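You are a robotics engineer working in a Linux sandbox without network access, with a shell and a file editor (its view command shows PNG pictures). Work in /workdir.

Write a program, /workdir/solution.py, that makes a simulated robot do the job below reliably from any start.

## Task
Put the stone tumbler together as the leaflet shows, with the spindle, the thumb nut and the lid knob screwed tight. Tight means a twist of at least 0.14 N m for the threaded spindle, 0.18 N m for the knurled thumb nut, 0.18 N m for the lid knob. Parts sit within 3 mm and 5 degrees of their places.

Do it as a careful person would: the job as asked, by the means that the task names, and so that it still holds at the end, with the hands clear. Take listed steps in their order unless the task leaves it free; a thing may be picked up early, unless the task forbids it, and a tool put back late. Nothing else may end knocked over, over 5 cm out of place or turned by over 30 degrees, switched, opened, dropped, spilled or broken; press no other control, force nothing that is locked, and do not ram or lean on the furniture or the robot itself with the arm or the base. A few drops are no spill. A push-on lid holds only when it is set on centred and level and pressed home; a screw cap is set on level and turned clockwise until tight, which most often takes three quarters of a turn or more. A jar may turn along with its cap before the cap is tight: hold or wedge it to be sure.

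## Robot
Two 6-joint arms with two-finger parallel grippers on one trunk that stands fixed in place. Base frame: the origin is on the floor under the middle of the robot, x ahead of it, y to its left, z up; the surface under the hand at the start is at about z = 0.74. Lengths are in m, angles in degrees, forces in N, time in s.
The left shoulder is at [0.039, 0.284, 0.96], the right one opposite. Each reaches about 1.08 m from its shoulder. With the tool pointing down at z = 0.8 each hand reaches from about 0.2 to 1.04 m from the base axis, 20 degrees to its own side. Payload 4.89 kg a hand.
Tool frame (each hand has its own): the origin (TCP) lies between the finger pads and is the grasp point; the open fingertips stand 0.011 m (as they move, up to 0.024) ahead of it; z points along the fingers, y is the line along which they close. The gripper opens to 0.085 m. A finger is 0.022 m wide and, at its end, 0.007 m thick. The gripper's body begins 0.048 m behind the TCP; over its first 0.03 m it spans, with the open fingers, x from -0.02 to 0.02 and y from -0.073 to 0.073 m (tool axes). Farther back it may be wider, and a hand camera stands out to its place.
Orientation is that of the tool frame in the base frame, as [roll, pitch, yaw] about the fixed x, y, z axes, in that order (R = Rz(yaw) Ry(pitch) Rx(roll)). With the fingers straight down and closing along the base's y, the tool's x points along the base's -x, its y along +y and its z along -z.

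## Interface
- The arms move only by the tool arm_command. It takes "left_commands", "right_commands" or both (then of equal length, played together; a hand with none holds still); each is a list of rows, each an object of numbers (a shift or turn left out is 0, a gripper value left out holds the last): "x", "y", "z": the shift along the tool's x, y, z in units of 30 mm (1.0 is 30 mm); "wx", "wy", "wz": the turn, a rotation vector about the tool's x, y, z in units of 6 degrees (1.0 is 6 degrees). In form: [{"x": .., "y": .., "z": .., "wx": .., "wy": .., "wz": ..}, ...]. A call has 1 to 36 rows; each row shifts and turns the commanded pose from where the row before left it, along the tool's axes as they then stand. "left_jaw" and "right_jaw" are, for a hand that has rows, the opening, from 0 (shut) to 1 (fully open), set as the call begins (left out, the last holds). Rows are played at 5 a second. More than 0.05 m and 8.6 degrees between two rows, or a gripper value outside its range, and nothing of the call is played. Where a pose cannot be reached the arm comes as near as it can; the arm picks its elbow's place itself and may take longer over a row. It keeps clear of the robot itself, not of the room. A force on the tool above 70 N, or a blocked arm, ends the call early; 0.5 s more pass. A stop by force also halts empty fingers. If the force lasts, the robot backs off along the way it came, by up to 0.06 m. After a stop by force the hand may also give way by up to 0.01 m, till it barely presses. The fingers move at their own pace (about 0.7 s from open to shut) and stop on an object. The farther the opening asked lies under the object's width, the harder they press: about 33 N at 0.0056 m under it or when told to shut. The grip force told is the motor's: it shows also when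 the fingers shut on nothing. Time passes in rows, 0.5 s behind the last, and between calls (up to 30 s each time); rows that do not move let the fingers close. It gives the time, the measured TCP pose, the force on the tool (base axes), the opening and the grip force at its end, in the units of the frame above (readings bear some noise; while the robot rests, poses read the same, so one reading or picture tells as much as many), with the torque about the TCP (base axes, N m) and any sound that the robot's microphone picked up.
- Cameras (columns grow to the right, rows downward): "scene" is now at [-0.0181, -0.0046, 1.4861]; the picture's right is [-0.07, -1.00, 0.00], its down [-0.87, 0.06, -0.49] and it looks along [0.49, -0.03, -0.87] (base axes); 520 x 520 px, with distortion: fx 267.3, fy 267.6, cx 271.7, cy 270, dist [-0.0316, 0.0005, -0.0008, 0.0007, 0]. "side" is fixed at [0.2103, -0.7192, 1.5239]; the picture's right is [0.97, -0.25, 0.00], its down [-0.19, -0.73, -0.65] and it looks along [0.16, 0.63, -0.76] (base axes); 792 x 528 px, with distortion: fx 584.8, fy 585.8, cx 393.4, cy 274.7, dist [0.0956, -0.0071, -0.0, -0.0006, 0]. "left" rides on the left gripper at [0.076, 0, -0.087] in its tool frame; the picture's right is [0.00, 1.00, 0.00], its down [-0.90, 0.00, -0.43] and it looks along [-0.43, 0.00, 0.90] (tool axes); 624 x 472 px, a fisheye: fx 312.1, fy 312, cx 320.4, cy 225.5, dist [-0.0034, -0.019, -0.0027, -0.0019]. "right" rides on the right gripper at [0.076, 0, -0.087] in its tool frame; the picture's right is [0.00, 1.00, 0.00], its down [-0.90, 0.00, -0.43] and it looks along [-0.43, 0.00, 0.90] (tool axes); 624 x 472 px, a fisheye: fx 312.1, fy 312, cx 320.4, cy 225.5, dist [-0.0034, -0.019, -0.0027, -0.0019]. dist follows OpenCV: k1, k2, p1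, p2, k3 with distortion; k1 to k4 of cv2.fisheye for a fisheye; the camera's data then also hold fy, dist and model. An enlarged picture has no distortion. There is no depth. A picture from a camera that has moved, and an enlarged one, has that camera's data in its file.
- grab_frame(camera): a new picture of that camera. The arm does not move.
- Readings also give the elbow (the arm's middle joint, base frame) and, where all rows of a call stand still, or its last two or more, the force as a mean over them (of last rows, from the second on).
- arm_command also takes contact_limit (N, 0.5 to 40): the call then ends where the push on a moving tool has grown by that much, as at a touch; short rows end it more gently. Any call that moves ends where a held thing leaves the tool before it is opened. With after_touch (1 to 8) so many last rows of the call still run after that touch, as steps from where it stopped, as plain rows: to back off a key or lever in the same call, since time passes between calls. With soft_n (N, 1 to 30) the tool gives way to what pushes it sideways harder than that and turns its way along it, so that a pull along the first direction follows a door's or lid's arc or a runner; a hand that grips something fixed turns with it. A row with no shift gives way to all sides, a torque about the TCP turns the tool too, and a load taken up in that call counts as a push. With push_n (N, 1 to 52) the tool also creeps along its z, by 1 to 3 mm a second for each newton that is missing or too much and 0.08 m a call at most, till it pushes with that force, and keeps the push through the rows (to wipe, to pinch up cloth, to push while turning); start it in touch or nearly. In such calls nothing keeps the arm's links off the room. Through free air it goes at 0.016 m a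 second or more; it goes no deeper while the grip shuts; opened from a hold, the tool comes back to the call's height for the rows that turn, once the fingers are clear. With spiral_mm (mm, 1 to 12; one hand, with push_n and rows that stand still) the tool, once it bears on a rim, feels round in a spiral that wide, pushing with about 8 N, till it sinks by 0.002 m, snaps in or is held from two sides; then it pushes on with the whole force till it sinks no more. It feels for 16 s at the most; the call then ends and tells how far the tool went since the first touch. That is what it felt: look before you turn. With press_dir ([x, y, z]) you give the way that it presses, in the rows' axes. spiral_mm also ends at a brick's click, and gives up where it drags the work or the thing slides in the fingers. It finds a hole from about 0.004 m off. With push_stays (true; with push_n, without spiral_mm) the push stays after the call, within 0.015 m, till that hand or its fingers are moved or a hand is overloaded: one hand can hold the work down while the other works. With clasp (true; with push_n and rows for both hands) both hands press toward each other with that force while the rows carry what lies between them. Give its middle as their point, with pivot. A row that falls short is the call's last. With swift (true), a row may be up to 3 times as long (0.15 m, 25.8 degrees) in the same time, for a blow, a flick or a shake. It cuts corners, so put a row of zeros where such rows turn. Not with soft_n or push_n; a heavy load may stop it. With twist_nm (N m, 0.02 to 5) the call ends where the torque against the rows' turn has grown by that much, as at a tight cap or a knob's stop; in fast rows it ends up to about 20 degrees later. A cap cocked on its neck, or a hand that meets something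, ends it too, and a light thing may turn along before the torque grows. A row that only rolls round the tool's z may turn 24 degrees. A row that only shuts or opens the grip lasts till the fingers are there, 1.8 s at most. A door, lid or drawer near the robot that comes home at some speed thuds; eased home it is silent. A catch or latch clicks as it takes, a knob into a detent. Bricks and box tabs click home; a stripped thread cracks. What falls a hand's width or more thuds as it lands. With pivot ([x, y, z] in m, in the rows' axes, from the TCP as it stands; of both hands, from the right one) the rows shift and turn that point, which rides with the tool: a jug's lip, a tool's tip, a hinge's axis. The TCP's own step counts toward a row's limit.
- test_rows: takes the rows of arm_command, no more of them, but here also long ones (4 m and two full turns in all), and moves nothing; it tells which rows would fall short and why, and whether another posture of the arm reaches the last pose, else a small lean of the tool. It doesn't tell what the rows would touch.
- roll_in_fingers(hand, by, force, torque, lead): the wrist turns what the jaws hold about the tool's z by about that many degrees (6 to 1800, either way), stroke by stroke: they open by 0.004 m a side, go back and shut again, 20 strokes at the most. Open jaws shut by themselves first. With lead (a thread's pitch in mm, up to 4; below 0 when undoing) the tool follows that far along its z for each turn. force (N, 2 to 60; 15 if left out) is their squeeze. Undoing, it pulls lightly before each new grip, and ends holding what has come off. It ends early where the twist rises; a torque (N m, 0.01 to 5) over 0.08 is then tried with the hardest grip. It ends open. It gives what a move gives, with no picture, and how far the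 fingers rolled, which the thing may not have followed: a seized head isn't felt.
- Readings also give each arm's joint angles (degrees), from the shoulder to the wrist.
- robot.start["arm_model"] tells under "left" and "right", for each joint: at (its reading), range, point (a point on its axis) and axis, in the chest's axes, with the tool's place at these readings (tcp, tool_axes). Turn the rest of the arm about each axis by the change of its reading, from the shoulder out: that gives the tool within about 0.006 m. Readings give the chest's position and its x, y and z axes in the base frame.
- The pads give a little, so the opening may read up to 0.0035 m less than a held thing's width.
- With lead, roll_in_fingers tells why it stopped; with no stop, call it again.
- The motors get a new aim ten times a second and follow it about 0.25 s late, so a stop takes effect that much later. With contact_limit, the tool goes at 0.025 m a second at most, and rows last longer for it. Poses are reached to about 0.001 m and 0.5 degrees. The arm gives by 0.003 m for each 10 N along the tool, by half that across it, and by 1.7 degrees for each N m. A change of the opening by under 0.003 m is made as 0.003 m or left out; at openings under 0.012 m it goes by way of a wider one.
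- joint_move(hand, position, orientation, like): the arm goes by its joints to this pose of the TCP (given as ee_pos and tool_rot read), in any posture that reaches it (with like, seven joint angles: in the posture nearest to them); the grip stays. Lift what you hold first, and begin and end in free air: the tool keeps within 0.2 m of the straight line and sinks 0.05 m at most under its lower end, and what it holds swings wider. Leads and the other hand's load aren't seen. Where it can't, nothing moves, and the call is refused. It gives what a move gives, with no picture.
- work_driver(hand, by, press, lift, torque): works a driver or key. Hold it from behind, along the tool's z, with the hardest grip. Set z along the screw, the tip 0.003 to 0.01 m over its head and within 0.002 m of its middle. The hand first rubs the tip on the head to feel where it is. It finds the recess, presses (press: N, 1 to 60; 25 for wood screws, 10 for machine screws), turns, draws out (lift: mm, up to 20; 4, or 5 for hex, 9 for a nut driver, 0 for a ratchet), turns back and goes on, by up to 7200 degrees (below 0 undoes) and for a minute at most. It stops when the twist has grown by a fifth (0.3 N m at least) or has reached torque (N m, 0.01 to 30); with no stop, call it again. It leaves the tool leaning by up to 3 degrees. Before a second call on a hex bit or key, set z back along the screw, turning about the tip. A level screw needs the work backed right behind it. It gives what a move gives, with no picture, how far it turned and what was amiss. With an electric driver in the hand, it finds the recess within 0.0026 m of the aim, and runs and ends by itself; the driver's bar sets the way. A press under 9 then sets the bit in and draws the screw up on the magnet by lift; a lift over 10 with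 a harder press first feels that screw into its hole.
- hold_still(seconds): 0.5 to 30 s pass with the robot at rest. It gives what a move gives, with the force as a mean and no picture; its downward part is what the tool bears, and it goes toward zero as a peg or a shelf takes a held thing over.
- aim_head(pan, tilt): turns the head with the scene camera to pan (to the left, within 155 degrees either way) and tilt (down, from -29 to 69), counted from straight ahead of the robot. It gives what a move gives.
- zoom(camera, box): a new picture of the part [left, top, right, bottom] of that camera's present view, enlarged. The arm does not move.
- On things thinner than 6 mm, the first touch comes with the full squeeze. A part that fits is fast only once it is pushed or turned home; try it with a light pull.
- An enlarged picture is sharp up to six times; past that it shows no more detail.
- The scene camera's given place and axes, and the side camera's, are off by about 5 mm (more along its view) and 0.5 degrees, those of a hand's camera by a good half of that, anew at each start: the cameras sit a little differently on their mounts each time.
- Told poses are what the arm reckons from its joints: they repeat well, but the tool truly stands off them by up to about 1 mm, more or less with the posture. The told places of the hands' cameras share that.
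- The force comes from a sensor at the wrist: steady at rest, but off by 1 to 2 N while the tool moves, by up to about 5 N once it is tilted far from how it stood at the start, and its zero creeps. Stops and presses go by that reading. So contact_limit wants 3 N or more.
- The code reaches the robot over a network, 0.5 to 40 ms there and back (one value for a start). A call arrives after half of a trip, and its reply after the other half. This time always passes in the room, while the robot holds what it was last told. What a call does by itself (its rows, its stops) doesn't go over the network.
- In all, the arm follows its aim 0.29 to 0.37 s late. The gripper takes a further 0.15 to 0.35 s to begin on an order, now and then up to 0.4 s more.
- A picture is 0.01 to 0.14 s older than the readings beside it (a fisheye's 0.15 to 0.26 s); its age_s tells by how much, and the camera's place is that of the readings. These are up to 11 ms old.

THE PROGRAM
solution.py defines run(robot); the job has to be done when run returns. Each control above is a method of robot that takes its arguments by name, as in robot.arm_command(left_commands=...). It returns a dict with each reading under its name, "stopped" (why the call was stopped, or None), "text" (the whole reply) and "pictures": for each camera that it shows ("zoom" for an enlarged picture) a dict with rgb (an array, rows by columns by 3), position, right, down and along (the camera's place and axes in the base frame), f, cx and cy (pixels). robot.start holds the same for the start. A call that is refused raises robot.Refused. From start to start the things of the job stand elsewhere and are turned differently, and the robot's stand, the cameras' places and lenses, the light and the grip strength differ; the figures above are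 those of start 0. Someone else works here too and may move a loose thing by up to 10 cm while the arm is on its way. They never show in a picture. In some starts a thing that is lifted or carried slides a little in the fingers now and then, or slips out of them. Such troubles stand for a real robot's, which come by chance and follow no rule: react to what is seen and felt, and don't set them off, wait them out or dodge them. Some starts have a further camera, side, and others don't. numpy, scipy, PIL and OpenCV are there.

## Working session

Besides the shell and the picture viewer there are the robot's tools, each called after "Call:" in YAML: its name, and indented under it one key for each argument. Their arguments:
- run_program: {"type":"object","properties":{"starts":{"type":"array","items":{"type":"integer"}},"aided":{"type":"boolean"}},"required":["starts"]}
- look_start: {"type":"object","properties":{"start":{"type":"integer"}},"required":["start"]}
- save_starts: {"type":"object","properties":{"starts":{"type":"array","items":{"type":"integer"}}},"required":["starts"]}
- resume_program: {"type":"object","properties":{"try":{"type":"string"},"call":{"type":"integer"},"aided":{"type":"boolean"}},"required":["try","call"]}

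Start 0 reads:
time_s: 0.0
left_ee_pos: [0.5174, 0.2146, 1.0875]
left_tool_rot: [-180.0, -0.1, -180.0]
left_force: [0.0, 0.0, 0.0]
left_moment: [0.0, 0.0, 0.0]
left_grip_width: 0.0851
left_finger_force: 0.0
left_joint angles: [8.7, -0.6, 0.0, 98.7, 98.0, 90.0, 8.7]
left_elbow: [0.0549, 0.4141, 1.385]
right_ee_pos: [0.5398, -0.1505, 1.0925]
right_tool_rot: [179.8, -0.2, 179.9]
right_force: [0.0, 0.0, 0.0]
right_moment: [0.0, 0.0, 0.0]
right_grip_width: 0.0851
right_finger_force: 0.1
right_joint angles: [15.1, 6.1, 0.0, 90.9, 96.8, 89.8, 15.3]
right_elbow: [0.102, -0.4012, 1.3831]
chest position: [-0.0001, 0.0, 0.9599]
chest axes: [[1.0, 0.0, 0.0], [0.0, 1.0, 0.0], [0.0, 0.0, 1.0]]
head pan, tilt: [-3.9, 60.3]
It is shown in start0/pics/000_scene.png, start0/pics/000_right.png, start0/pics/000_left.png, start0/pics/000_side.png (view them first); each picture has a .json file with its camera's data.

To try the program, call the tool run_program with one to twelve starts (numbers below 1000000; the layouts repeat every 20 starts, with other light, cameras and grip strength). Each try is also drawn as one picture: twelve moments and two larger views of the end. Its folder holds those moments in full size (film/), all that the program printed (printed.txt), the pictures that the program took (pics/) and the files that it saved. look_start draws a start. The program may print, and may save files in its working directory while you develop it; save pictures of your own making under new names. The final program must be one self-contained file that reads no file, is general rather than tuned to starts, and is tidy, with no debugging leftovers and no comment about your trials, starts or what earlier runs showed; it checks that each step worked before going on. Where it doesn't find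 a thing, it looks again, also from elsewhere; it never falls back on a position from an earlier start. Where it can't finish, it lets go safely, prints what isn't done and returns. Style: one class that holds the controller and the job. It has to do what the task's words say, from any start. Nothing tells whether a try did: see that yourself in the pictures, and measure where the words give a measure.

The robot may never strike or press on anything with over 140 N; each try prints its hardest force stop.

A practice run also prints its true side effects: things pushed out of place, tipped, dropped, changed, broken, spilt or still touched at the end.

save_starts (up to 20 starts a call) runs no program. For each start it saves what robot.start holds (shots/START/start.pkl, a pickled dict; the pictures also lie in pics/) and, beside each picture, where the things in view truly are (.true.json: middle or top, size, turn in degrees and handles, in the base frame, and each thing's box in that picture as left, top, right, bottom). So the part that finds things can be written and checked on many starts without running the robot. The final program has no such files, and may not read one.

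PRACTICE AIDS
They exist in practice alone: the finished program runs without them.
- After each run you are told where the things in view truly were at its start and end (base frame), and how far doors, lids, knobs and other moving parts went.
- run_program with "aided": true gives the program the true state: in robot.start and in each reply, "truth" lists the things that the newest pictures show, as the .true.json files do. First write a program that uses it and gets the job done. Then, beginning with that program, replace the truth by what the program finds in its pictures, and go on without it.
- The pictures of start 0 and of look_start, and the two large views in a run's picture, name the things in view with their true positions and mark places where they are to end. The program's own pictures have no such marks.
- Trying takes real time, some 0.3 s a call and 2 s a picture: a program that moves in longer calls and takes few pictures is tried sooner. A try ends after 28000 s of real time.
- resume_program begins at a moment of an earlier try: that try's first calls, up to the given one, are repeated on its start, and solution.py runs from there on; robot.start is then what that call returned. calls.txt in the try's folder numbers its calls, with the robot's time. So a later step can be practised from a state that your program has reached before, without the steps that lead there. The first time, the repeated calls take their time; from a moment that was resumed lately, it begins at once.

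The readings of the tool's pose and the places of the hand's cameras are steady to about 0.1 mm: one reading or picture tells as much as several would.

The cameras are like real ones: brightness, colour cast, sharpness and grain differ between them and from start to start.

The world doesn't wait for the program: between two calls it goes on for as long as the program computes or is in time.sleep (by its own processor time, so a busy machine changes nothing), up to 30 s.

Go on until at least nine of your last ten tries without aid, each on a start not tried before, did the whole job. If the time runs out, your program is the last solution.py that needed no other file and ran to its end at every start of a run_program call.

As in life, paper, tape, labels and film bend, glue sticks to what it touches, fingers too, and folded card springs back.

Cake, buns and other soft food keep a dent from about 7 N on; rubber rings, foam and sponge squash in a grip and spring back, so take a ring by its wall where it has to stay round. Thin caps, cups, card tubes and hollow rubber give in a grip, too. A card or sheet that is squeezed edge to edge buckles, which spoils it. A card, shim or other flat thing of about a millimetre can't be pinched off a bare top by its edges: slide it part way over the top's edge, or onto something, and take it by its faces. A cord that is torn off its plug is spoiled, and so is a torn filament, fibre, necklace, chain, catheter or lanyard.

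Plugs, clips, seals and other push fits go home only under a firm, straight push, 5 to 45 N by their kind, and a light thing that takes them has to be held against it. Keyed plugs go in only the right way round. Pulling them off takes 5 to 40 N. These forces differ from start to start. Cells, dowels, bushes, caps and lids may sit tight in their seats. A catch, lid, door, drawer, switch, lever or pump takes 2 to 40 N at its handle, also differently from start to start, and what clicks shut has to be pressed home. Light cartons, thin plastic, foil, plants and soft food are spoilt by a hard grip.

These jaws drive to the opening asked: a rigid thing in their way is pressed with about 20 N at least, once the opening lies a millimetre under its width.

```bash
cd /workdir; ls -laR . | head -50; cat start0/pics/*.json; nproc; free -g; python3 -V
```

```text
.:
total 16
drwxr-xr-x  4 agent agent 4096 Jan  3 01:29 .
drwxr-xr-x 22 root  root  4096 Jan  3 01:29 ..
drwxr-xr-x  2 agent agent 4096 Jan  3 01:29 pics
drwxr-xr-x  3 agent agent 4096 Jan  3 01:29 start0

./pics:
total 8
drwxr-xr-x 2 agent agent 4096 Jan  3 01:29 .
drwxr-xr-x 4 agent agent 4096 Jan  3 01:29 ..

./start0:
total 12
drwxr-xr-x 3 agent agent 4096 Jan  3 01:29 .
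drwxr-xr-x 4 agent agent 4096 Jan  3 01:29 ..
drwxr-xr-x 2 agent agent 4096 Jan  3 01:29 pics

./start0/pics:
total 1788
drwxr-xr-x 2 agent agent   4096 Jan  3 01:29 .
drwxr-xr-x 3 agent agent   4096 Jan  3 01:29 ..
-rw-r--r-- 1 agent agent    273 Jan  1  1970 000_left.json
-rw-r--r-- 1 agent agent 394722 Jan  1  1970 000_left.png
-rw-r--r-- 1 agent agent    272 Jan  1  1970 000_right.json
-rw-r--r-- 1 agent agent 467332 Jan  1  1970 000_right.png
-rw-r--r-- 1 agent agent    278 Jan  1  1970 000_scene.json
-rw-r--r-- 1 agent agent 372161 Jan  1  1970 000_scene.png
-rw-r--r-- 1 agent agent    276 Jan  1  1970 000_side.json
-rw-r--r-- 1 agent agent 564207 Jan  1  1970 000_side.png
{"position": [0.4427, 0.2154, 1.1752], "right": [0.0005, 1.0, 0.0016], "down": [0.9036, -0.0011, 0.4284], "along": [0.4284, 0.0012, -0.9036], "f": 312.1, "cx": 320.4, "cy": 225.5, "fy": 312.0, "dist": [-0.0034, -0.019, -0.0027, -0.0019], "model": "fisheye", "age_s": 0.211}{"position": [0.463, -0.1518, 1.1784], "right": [0.0032, 1.0, 0.0049], "down": [0.9045, -0.005, 0.4264], "along": [0.4264, 0.0031, -0.9045], "f": 312.1, "cx": 320.4, "cy": 225.5, "fy": 312.0, "dist": [-0.0034, -0.019, -0.0027, -0.0019], "model": "fisheye", "age_s": 0.215}{"position": [-0.0181, -0.0046, 1.4861], "right": [-0.0672, -0.9977, 0.0], "down": [-0.867, 0.0584, -0.4948], "along": [0.4937, -0.0333, -0.869], "f": 267.3, "cx": 271.7, "cy": 270.0, "fy": 267.6, "dist": [-0.0316, 0.0005, -0.0008, 0.0007, 0], "model": "radial", "age_s": 0.093}{"position": [0.2103, -0.7192, 1.5239], "right": [0.9677, -0.2519, 0.0], "down": [-0.1911, -0.7339, -0.6518], "along": [0.1642, 0.6308, -0.7584], "f": 584.8, "cx": 393.4, "cy": 274.7, "fy": 585.8, "dist": [0.0956, -0.0071, -0.0, -0.0006, 0], "model": "radial", "age_s": 0.101}2
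               total        used        free      shared  buff/cache   available
Mem:               3           0           3           0           0           3
Swap:              0           0           0
Python 3.13.15
```

View /workdir/start0/pics/000_scene.png

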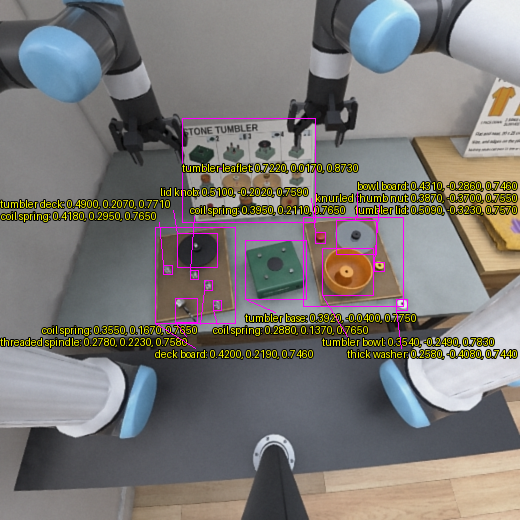

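View /workdir/start0/pics/000_side.png

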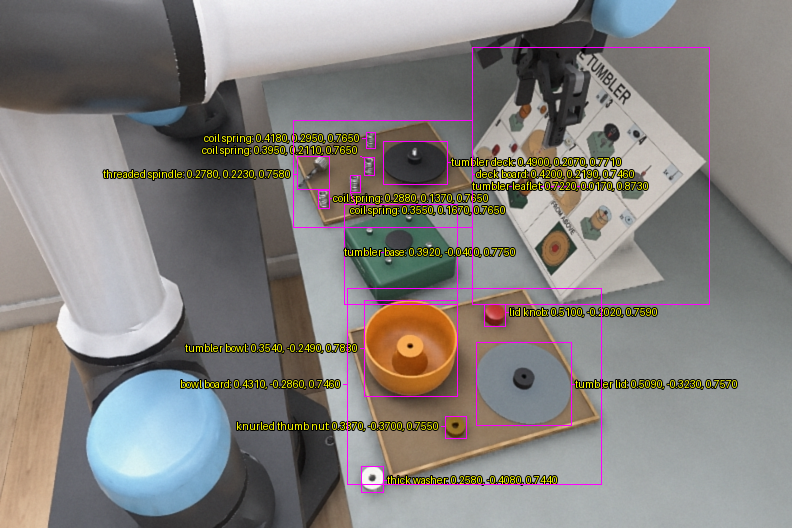

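View /workdir/start0/pics/000_left.png

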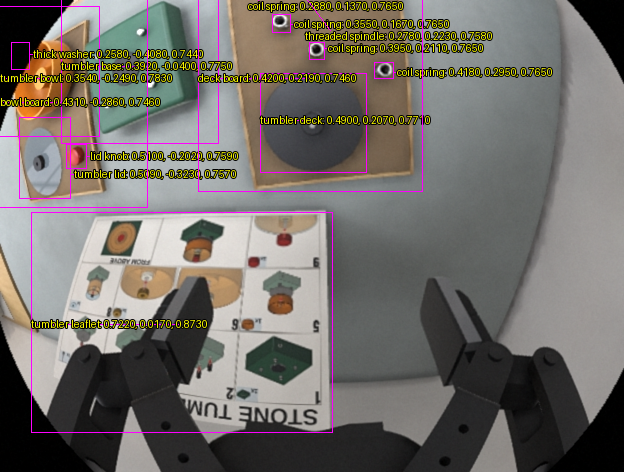

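View /workdir/start0/pics/000_right.png

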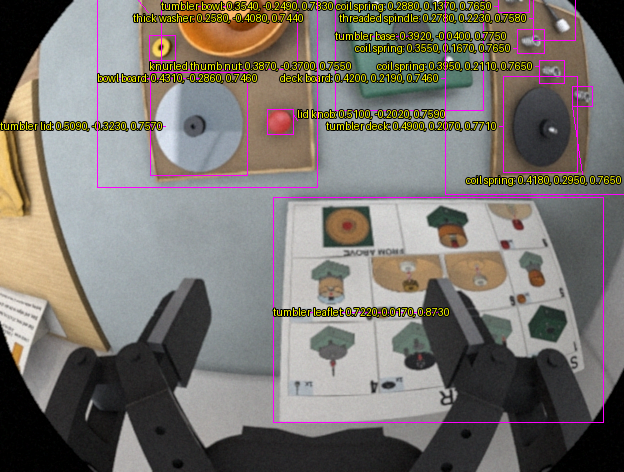

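Call:
save_starts:
  starts: [0,1,2,3,4,5,6,7,8,9,10,11,12,13,14,15,16,17,18,19]

```text
shots/0: start.pkl, pics/000_scene.true.json, pics/000_right.true.json, pics/000_left.true.json, pics/000_side.true.json
shots/1: start.pkl, pics/000_scene.true.json, pics/000_right.true.json, pics/000_left.true.json, pics/000_side.true.json
shots/2: start.pkl, pics/000_scene.true.json, pics/000_right.true.json, pics/000_left.true.json, pics/000_side.true.json
shots/3: start.pkl, pics/000_scene.true.json, pics/000_right.true.json, pics/000_left.true.json, pics/000_side.true.json
shots/4: start.pkl, pics/000_scene.true.json, pics/000_right.true.json, pics/000_left.true.json, pics/000_side.true.json
shots/5: start.pkl, pics/000_scene.true.json, pics/000_right.true.json, pics/000_left.true.json, pics/000_side.true.json
shots/6: start.pkl, pics/000_scene.true.json, pics/000_right.true.json, pics/000_left.true.json, pics/000_side.true.json
shots/7: start.pkl, pics/000_scene.true.json, pics/000_right.true.json, pics/000_left.true.json, pics/000_side.true.json
shots/8: start.pkl, pics/000_scene.true.json, pics/000_right.true.json, pics/000_left.true.json, pics/000_side.true.json
shots/9: start.pkl, pics/000_scene.true.json, pics/000_right.true.json, pics/000_left.true.json, pics/000_side.true.json
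shots/10: start.pkl, pics/000_scene.true.json, pics/000_right.true.json, pics/000_left.true.json, pics/000_side.true.json
shots/11: start.pkl, pics/000_scene.true.json, pics/000_right.true.json, pics/000_left.true.json, pics/000_side.true.json
shots/12: start.pkl, pics/000_scene.true.json, pics/000_right.true.json, pics/000_left.true.json, pics/000_side.true.json
shots/13: start.pkl, pics/000_scene.true.json, pics/000_right.true.json, pics/000_left.true.json, pics/000_side.true.json
shots/14: start.pkl, pics/000_scene.true.json, pics/000_right.true.json, pics/000_left.true.json, pics/000_side.true.json
shots/15: start.pkl, pics/000_scene.true.json, pics/000_right.true.json, pics/000_left.true.json, pics/000_side.true.json
shots/16: start.pkl, pics/000_scene.true.json, pics/000_right.true.json, pics/000_left.true.json, pics/000_side.true.json
shots/17: start.pkl, pics/000_scene.true.json, pics/000_right.true.json, pics/000_left.true.json, pics/000_side.true.json
shots/18: start.pkl, pics/000_scene.true.json, pics/000_right.true.json, pics/000_left.true.json, pics/000_side.true.json
shots/19: start.pkl, pics/000_scene.true.json, pics/000_right.true.json, pics/000_left.true.json, pics/000_side.true.json
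```

```bash
cd /workdir; cat > solution.py <<'EOF'
import pickle
def run(robot):
    print({k:v for k,v in robot.start.items() if k!='pictures'})
    print([m for m in dir(robot) if not m.startswith('_')])
    r=robot.zoom(camera='scene',box=[175,110,325,230])
    print(r['text']); print({k:{a:b for a,b in v.items() if a!='rgb'} for k,v in r['pictures'].items()})
    robot.zoom(camera='right',box=[270,190,600,430])
    robot.zoom(camera='left',box=[40,200,340,440])
    robot.zoom(camera='side',box=[285,110,480,240])
    robot.zoom(camera='side',box=[335,190,470,310])
    robot.zoom(camera='side',box=[340,280,610,500])
    r=robot.grab_frame(camera='left')
    print(r.keys(), r['text'])
EOF
```

```text
(no output)
```

Call:
run_program:
  starts: [0]
  aided: true

```text
start 0: the program ran to its end; ended at 0 s after 7 calls; force stops 0; side effects: none; picture: runs/002_start0/film.png
truly, at the start (base frame, m): tumbler base middle [0.392, -0.04, 0.775], turned -79.0 degrees; coil spring middle [0.418, 0.295, 0.765], turned -31.0 degrees; coil spring middle [0.288, 0.137, 0.765], turned 10.0 degrees; coil spring middle [0.355, 0.167, 0.765], turned 19.0 degrees; coil spring middle [0.395, 0.211, 0.765], turned 131.0 degrees; tumbler deck middle [0.49, 0.207, 0.771], turned -84.0 degrees; tumbler bowl middle [0.354, -0.249, 0.783], turned 92.0 degrees; thick washer middle [0.258, -0.408, 0.744], turned -31.0 degrees; tumbler lid middle [0.509, -0.323, 0.757], turned 92.0 degrees; threaded spindle middle [0.278, 0.223, 0.758], turned -141.0 degrees; knurled thumb nut middle [0.387, -0.37, 0.755], turned 92.0 degrees; lid knob middle [0.51, -0.202, 0.759], turned 70.0 degrees; deck board middle [0.42, 0.219, 0.746], turned -84.0 degrees; tumbler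 leaflet middle [0.722, 0.017, 0.873], turned -89.0 degrees; bowl board middle [0.431, -0.286, 0.746], turned -88.0 degrees
truly, at the end (base frame, m): tumbler base middle [0.392, -0.04, 0.775], turned -79.0 degrees; coil spring middle [0.418, 0.295, 0.765], turned -31.0 degrees; coil spring middle [0.288, 0.137, 0.765], turned 10.0 degrees; coil spring middle [0.355, 0.167, 0.765], turned 19.0 degrees; coil spring middle [0.395, 0.211, 0.765], turned 131.0 degrees; tumbler deck middle [0.49, 0.207, 0.771], turned -84.0 degrees; tumbler bowl middle [0.354, -0.249, 0.783], turned 92.0 degrees; thick washer middle [0.258, -0.408, 0.744], turned -31.0 degrees; tumbler lid middle [0.509, -0.323, 0.757], turned 92.0 degrees; threaded spindle middle [0.278, 0.223, 0.758], turned -141.0 degrees; knurled thumb nut middle [0.387, -0.37, 0.755], turned 92.0 degrees; lid knob middle [0.51, -0.202, 0.759], turned 70.0 degrees; deck board middle [0.42, 0.219, 0.746], turned -84.0 degrees; tumbler leaflet middle [0.722, 0.017, 0.873], turned -89.0 degrees; bowl board middle [0.431, -0.286, 0.746], turned -88.0 degrees
0.387, -0.37, 0.755], 'size': [0.028, 0.028, 0.012], 'yaw': 92.0, 'tilt': 0, 'foot_top_z': [0.749, 0.761]}, {'name': 'lid knob', 'centre': [0.51, -0.202, 0.759], 'size': [0.032, 0.032, 0.021], 'yaw': 70.0, 'tilt': 0, 'foot_top_z': [0.749, 0.77]}, {'name': 'deck board', 'centre': [0.42, 0.219, 0.746], 'size': [0.23, 0.31, 0.012], 'yaw': -84.0, 'tilt': 0, 'foot_top_z': [0.74, 0.752]}, {'name': 'tumbler leaflet', 'centre': [0.722, 0.017, 0.873], 'size': [0.42, 0.193, 0.265], 'yaw': -89.0, 'tilt': 0, 'foot_top_z': [0.74, 1.005]}, {'name': 'bowl board', 'centre': [0.431, -0.286, 0.746], 'size': [0.25, 0.31, 0.012], 'yaw': -88.0, 'tilt': 0, 'foot_top_z': [0.74, 0.752]}],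 'arm_model': {'left': {'at': [8.67, -0.6, 0.0, 98.73, 98.05, 89.97, 8.68], 'range': [[-170.0, 170.0], [-95.0, 112.0], [0.0, 0.0], [2.0, 164.0], [-66.0, 273.0], [-170.0, 170.0], [-175.0, 175.0]], 'point': [[0.06, 0.42, 0.0], [0.0392, 0.2836, 0.0], [0.0392, 0.2836, 0.0], [0.0545, 0.4138, 0.425], [0.4381, 0.3553, 0.3696], [0.419, 0.2297, 0.3696], [0.5177, 0.2146, 0.2694]], 'axis': [[0.0, 0.0, -1.0], [0.1507, 0.9886, 0.0], [0.0, 0.0, 0.0], [0.1507, 0.9886, 0.0], [-0.1507, -0.9886, 0.0], [0.9886, -0.1507, -0.0014], [0.0014, 0.0002, 1.0]], 'slides': [False, False, False, False, False, False, False], 'tcp': [0.5175, 0.2146, 0.1274], 'tool_axes': [[-1.0, -0.0003, 0.0014], [-0.0003, 1.0, -0.0002], [-0.0014, -0.0002, -1.0]]}, 'right': {'at': [15.13, 6.1, 0.0, 90.88, 96.82, 89.76, 15.27], 'range': [[-170.0, 170.0], [-95.0, 112.0], [0.0, 0.0], [2.0, 164.0], [-66.0, 273.0], [-170.0, 170.0], [-175.0, 175.0]], 'point': [[0.06, -0.42, 0.0], [0.024, -0.2868, 0.0], [0.024, -0.2868, 0.0], [0.1018, -0.4015, 0.4226], [0.4774, -0.2999, 0.3749], [0.4443, -0.1773, 0.3749], [0.5404, -0.1509, 0.2747]], 'axis': [[0.0, 0.0, 1.0], [-0.2609, 0.9654, 0.0], [0.0, 0.0, 0.0], [-0.2609, 0.9654, 0.0], [0.2609, -0.9654, 0.0], [-0.9653, -0.2609, 0.0028], [-0.0038, 0.0033, -1.0]], 'slides': [False, False, False, False, False, False, False], 'tcp': [0.5399, -0.1504, 0.1326], 'tool_axes': [[-1.0, 0.0024, 0.0038], [0.0024, 1.0, 0.0033], [-0.0038, 0.0033, -1.0]]}}}
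['Refused', 'start']
3.42 times; it has an f, cx and cy of its own
{'zoom': {'position': array([-0.0181, -0.0046,  1.4861]), 'right': array([-0.0672, -0.9977,  0.    ]), 'down': array([-0.867 ,  0.0584, -0.4948]), 'along': array([ 0.4937, -0.0333, -0.869 ]), 'f': 913.2, 'cx': 335.8, 'cy': 605.3, 'age_s': 0.1}}
dict_keys(['stopped', 'text', 'taken', 'truth', 'pictures']) taken
```

```bash
cd /workdir; ls -R runs | head -60; cat runs/002_start0/printed.txt | head -c 5000; echo; cat runs/002_start0/calls.txt; cat shots/0/pics/000_scene.true.json
```

```text
runs:
002_start0

runs/002_start0:
calls.txt
film
film.png
pics
printed.txt
solution.py

runs/002_start0/film:
00_0s.png
01_0s.png
02_0s.png
03_0s.png
04_0s.png
05_0s.png
06_0s.png
07_0s.png
08_0s.png
09_0s.png
10_0s.png
11_0s.png

runs/002_start0/pics:
000_left.json
000_left.png
000_right.json
000_right.png
000_scene.json
000_scene.png
000_side.json
000_side.png
001_zoom.json
001_zoom.png
002_zoom.json
002_zoom.png
003_zoom.json
003_zoom.png
004_zoom.json
004_zoom.png
005_zoom.json
005_zoom.png
006_zoom.json
006_zoom.png
007_left.json
007_left.png
{'stopped': None, 'text': 'time_s: 0.0\nleft_ee_pos: [0.5174, 0.2146, 1.0875]\nleft_tool_rot: [-180.0, -0.1, -180.0]\nleft_force: [0.0, 0.0, 0.0]\nleft_moment: [0.0, 0.0, 0.0]\nleft_grip_width: 0.0851\nleft_finger_force: 0.0\nleft_joint angles: [8.7, -0.6, 0.0, 98.7, 98.0, 90.0, 8.7]\nleft_elbow: [0.0549, 0.4141, 1.385]\nright_ee_pos: [0.5398, -0.1505, 1.0925]\nright_tool_rot: [179.8, -0.2, 179.9]\nright_force: [0.0, 0.0, 0.0]\nright_moment: [0.0, 0.0, 0.0]\nright_grip_width: 0.0851\nright_finger_force: 0.1\nright_joint angles: [15.1, 6.1, 0.0, 90.9, 96.8, 89.8, 15.3]\nright_elbow: [0.102, -0.4012, 1.3831]\nchest position: [-0.0001, 0.0, 0.9599]\nchest axes: [[1.0, 0.0, 0.0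], [0.0, 1.0, 0.0], [0.0, 0.0, 1.0]]\nhead pan, tilt: [-3.9, 60.3]', 'time_s': 0.0, 'left_ee_pos': [0.5174, 0.2146, 1.0875], 'left_tool_rot': [-180.0, -0.1, -180.0], 'left_force': [0.0, 0.0, 0.0], 'left_moment': [0.0, 0.0, 0.0], 'left_grip_width': 0.0851, 'left_finger_force': 0.0, 'left_joint angles': [8.7, -0.6, 0.0, 98.7, 98.0, 90.0, 8.7], 'left_elbow': [0.0549, 0.4141, 1.385], 'right_ee_pos': [0.5398, -0.1505, 1.0925], 'right_tool_rot': [179.8, -0.2, 179.9], 'right_force': [0.0, 0.0, 0.0], 'right_moment': [0.0, 0.0, 0.0], 'right_grip_width': 0.0851, 'right_finger_force': 0.1, 'right_joint angles': [15.1, 6.1, 0.0, 90.9, 96.8, 89.8, 15.3], 'right_elbow': [0.102, -0.4012, 1.3831], 'chest position': [-0.0001, 0.0, 0.9599], 'chest axes': [[1.0, 0.0, 0.0], [0.0, 1.0, 0.0], [0.0, 0.0, 1.0]], 'head pan, tilt': [-3.9, 60.3], 'truth': [{'name': 'tumbler base', 'centre': [0.392, -0.04, 0.775], 'size': [0.15, 0.15, 0.071], 'yaw': -79.0, 'tilt': 0, 'foot_top_z': [0.74, 0.811]}, {'name': 'coil spring', 'centre': [0.418, 0.295, 0.765], 'size': [0.019, 0.019, 0.032], 'yaw': -31.0, 'tilt': 0, 'foot_top_z': [0.749, 0.781]}, {'name': 'coil spring', 'centre': [0.288, 0.137, 0.765], 'size': [0.019, 0.019, 0.032], 'yaw': 10.0, 'tilt': 0, 'foot_top_z': [0.749, 0.781]}, {'name': 'coil spring', 'centre': [0.355, 0.167, 0.765], 'size': [0.019, 0.019, 0.032], 'yaw': 19.0, 'tilt': 0, 'foot_top_z': [0.749, 0.781]}, {'name': 'coil spring', 'centre': [0.395, 0.211, 0.765], 'size': [0.019, 0.019, 0.032], 'yaw': 131.0, 'tilt': 0, 'foot_top_z': [0.749, 0.781]}, {'name': 'tumbler deck', 'centre': [0.49, 0.207, 0.771], 'size': [0.132, 0.132, 0.044], 'yaw': -84.0, 'tilt': 0, 'foot_top_z': [0.749, 0.793]}, {'name': 'tumbler bowl', 'centre': [0.354, -0.249, 0.783], 'size': [0.136, 0.136, 0.069], 'yaw': 92.0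, 'tilt': 0, 'foot_top_z': [0.749, 0.818]}, {'name': 'thick washer', 'centre': [0.258, -0.408, 0.744], 'size': [0.03, 0.03, 0.009], 'yaw': -31.0, 'tilt': 0, 'foot_top_z': [0.74, 0.749]}, {'name': 'tumbler lid', 'centre': [0.509, -0.323, 0.757], 'size': [0.138, 0.138, 0.016], 'yaw': 92.0, 'tilt': 0, 'foot_top_z': [0.749, 0.765]}, {'name': 'threaded spindle', 'centre': [0.278, 0.223, 0.758], 'size': [0.027, 0.027, 0.082], 'yaw': -141.0, 'tilt': 100, 'foot_top_z': [0.737, 0.778]}, {'name': 'knurled thumb nut', 'centre': [0.387, -0.37, 0.755], 'size': [0.028, 0.028, 0.012], 'yaw': 92.0, 'tilt': 0, 'foot_top_z': [0.749, 0.761]}, {'name': 'lid knob', 'centre': [0.51, -0.202, 0.759], 'size': [0.032, 0.032, 0.021], 'yaw': 70.0, 'tilt': 0, 'foot_top_z': [0.749, 0.77]}, {'name': 'deck board', 'centre': [0.42, 0.219, 0.746], 'size': [0.23, 0.31, 0.012], 'yaw': -84.0, 'tilt': 0, 'foot_top_z': [0.74, 0.752]}, {'name': 'tumbler leaflet', 'centre': [0.722, 0.017, 0.873], 'size': [0.42, 0.193, 0.265], 'yaw': -89.0, 'tilt': 0, 'foot_top_z': [0.74, 1.005]}, {'name': 'bowl board', 'centre': [0.431, -0.286, 0.746], 'size': [0.25, 0.31, 0.012], 'yaw': -88.0, 'tilt': 0, 'foot_top_z': [0.74, 0.752]}], 'arm_model': {'left': {'at': [8.67, -0.6, 0.0, 98.73, 98.05, 89.97, 8.68], 'range': [[-170.0, 170.0], [-95.0, 112.0], [0.0, 0.0], [2.0, 164.0], [-66.0, 273.0], [-170.0, 170.0], [-175.0, 175.0]], 'point': [[0.06, 0.42, 0.0], [0.0392, 0.2836, 0.0], [0.0392, 0.2836, 0.0], [0.0545, 0.4138, 0.425], [0.4381, 0.3553, 0.3696], [0.419, 0.2297, 0.3696], [0.5177, 0.2146, 0.2694]], 'axis': [[0.0, 0.0, -1.0], [0.1507, 0.9886, 0.0], [0.0, 0.0, 0.0], [0.1507, 0.9886, 0.0], [-0.1507, -0.9886, 0.0], [0.9886, -0.1507, -0.0014], [0.0014, 0.0002, 1.0]], 'slides': [False, False, False, False, False, False, False], 'tcp':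 [0.5175, 0.2146, 0.1274], 'tool_axes': [[-1.0, -0.0003, 0.0014], [-0.0003, 1.0, -0.0002], [-0.0014, -0.0002, -1.0]]}, 'right': {'at': [15.13, 6.1, 0.0, 90.88, 96.82, 89.76, 15.27], 'range': [[-170.0, 170.0], [-95.0, 112.0], [0.0, 0.0], [2.0, 164.0], [-66.0, 273.0], [-170.0, 170.0], [-175.0, 175.0]], 'point': [[0.06, -0.42, 0.0], [0.024, -0.2868, 0.0], [0.024, -0.2868, 0.0], [0.1018, -0.4015, 0.4226], [0.4774, -0.2999, 0.3749], [0.4443, -0.1773, 0.3749], [0.5404, -0.1509, 0.2747]], 'axis': [[0.0, 0.0, 1.0], [-0.2609, 0.9654, 0.0], [0.0, 0.0, 0.0], [-0.2609, 0.9654, 0.0], [0.2609, -0.9654, 0.0], [-0.9653, -0.2609, 0.0028], [-0.0038, 0.0033, -1.0]], 'slides': [False, False, False, False, False, False, F
1 0.0 s zoom
2 0.1 s zoom
3 0.1 s zoom
4 0.1 s zoom
5 0.2 s zoom
6 0.2 s zoom
7 0.2 s grab_frame
{"time_s": 0.0, "things": [{"name": "tumbler base", "centre": [0.392, -0.04, 0.775], "size": [0.15, 0.15, 0.071], "yaw": -79.0, "tilt": 0, "foot_top_z": [0.74, 0.811], "box": [245, 240, 306, 299]}, {"name": "coil spring", "centre": [0.418, 0.295, 0.765], "size": [0.019, 0.019, 0.032], "yaw": -31.0, "tilt": 0, "foot_top_z": [0.749, 0.781], "box": [163, 265, 172, 274]}, {"name": "coil spring", "centre": [0.288, 0.137, 0.765], "size": [0.019, 0.019, 0.032], "yaw": 10.0, "tilt": 0, "foot_top_z": [0.749, 0.781], "box": [213, 300, 221, 310]}, {"name": "coil spring", "centre": [0.355, 0.167, 0.765], "size": [0.019, 0.019, 0.032], "yaw": 19.0, "tilt": 0, "foot_top_z": [0.749, 0.781], "box": [204, 280, 212, 290]}, {"name": "coil spring", "centre": [0.395, 0.211, 0.765], "size": [0.019, 0.019, 0.032], "yaw": 131.0, "tilt": 0, "foot_top_z": [0.749, 0.781], "box": [190, 270, 198, 279]}, {"name": "tumbler deck", "centre": [0.49, 0.207, 0.771], "size": [0.132, 0.132, 0.044], "yaw": -84.0, "tilt":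 0, "foot_top_z": [0.749, 0.793], "box": [177, 233, 217, 267]}, {"name": "tumbler bowl", "centre": [0.354, -0.249, 0.783], "size": [0.136, 0.136, 0.069], "yaw": 92.0, "tilt": 0, "foot_top_z": [0.749, 0.818], "box": [322, 248, 373, 295]}, {"name": "thick washer", "centre": [0.258, -0.408, 0.744], "size": [0.03, 0.03, 0.009], "yaw": -31.0, "tilt": 0, "foot_top_z": [0.74, 0.749], "box": [396, 299, 407, 310]}, {"name": "tumbler lid", "centre": [0.509, -0.323, 0.757], "size": [0.138, 0.138, 0.016], "yaw": 92.0, "tilt": 0, "foot_top_z": [0.749, 0.765], "box": [336, 220, 376, 254]}, {"name": "threaded spindle", "centre": [0.278, 0.223, 0.758], "size": [0.027, 0.027, 0.082], "yaw": -141.0, "tilt": 100, "foot_top_z": [0.737, 0.778], "box": [175, 298, 197, 322]}, {"name": "knurled thumb nut", "centre": [0.387, -0.37, 0.755], "size": [0.028, 0.028, 0.012], "yaw": 92.0, "tilt": 0, "foot_top_z": [0.749, 0.761], "box": [374, 262, 384, 271]}, {"name": "lid knob", "centre": [0.51, -0.202, 0.759], "size": [0.032, 0.032, 0.021], "yaw": 70.0, "tilt": 0, "foot_top_z": [0.749, 0.77], "box": [315, 232, 325, 243]}, {"name": "deck board", "centre": [0.42, 0.219, 0.746], "size": [0.23, 0.31, 0.012], "yaw": -84.0, "tilt": 0, "foot_top_z": [0.74, 0.752], "box": [155, 227, 235, 323]}, {"name": "tumbler leaflet", "centre": [0.722, 0.017, 0.873], "size": [0.42, 0.193, 0.265], "yaw": -89.0, "tilt": 0, "foot_top_z": [0.74, 1.005], "box": [182, 118, 315, 222]}, {"name": "bowl board", "centre": [0.431, -0.286, 0.746], "size": [0.25, 0.31, 0.012], "yaw": -88.0, "tilt": 0, "foot_top_z": [0.74, 0.752], "box": [303, 217, 403, 306]}]}
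```

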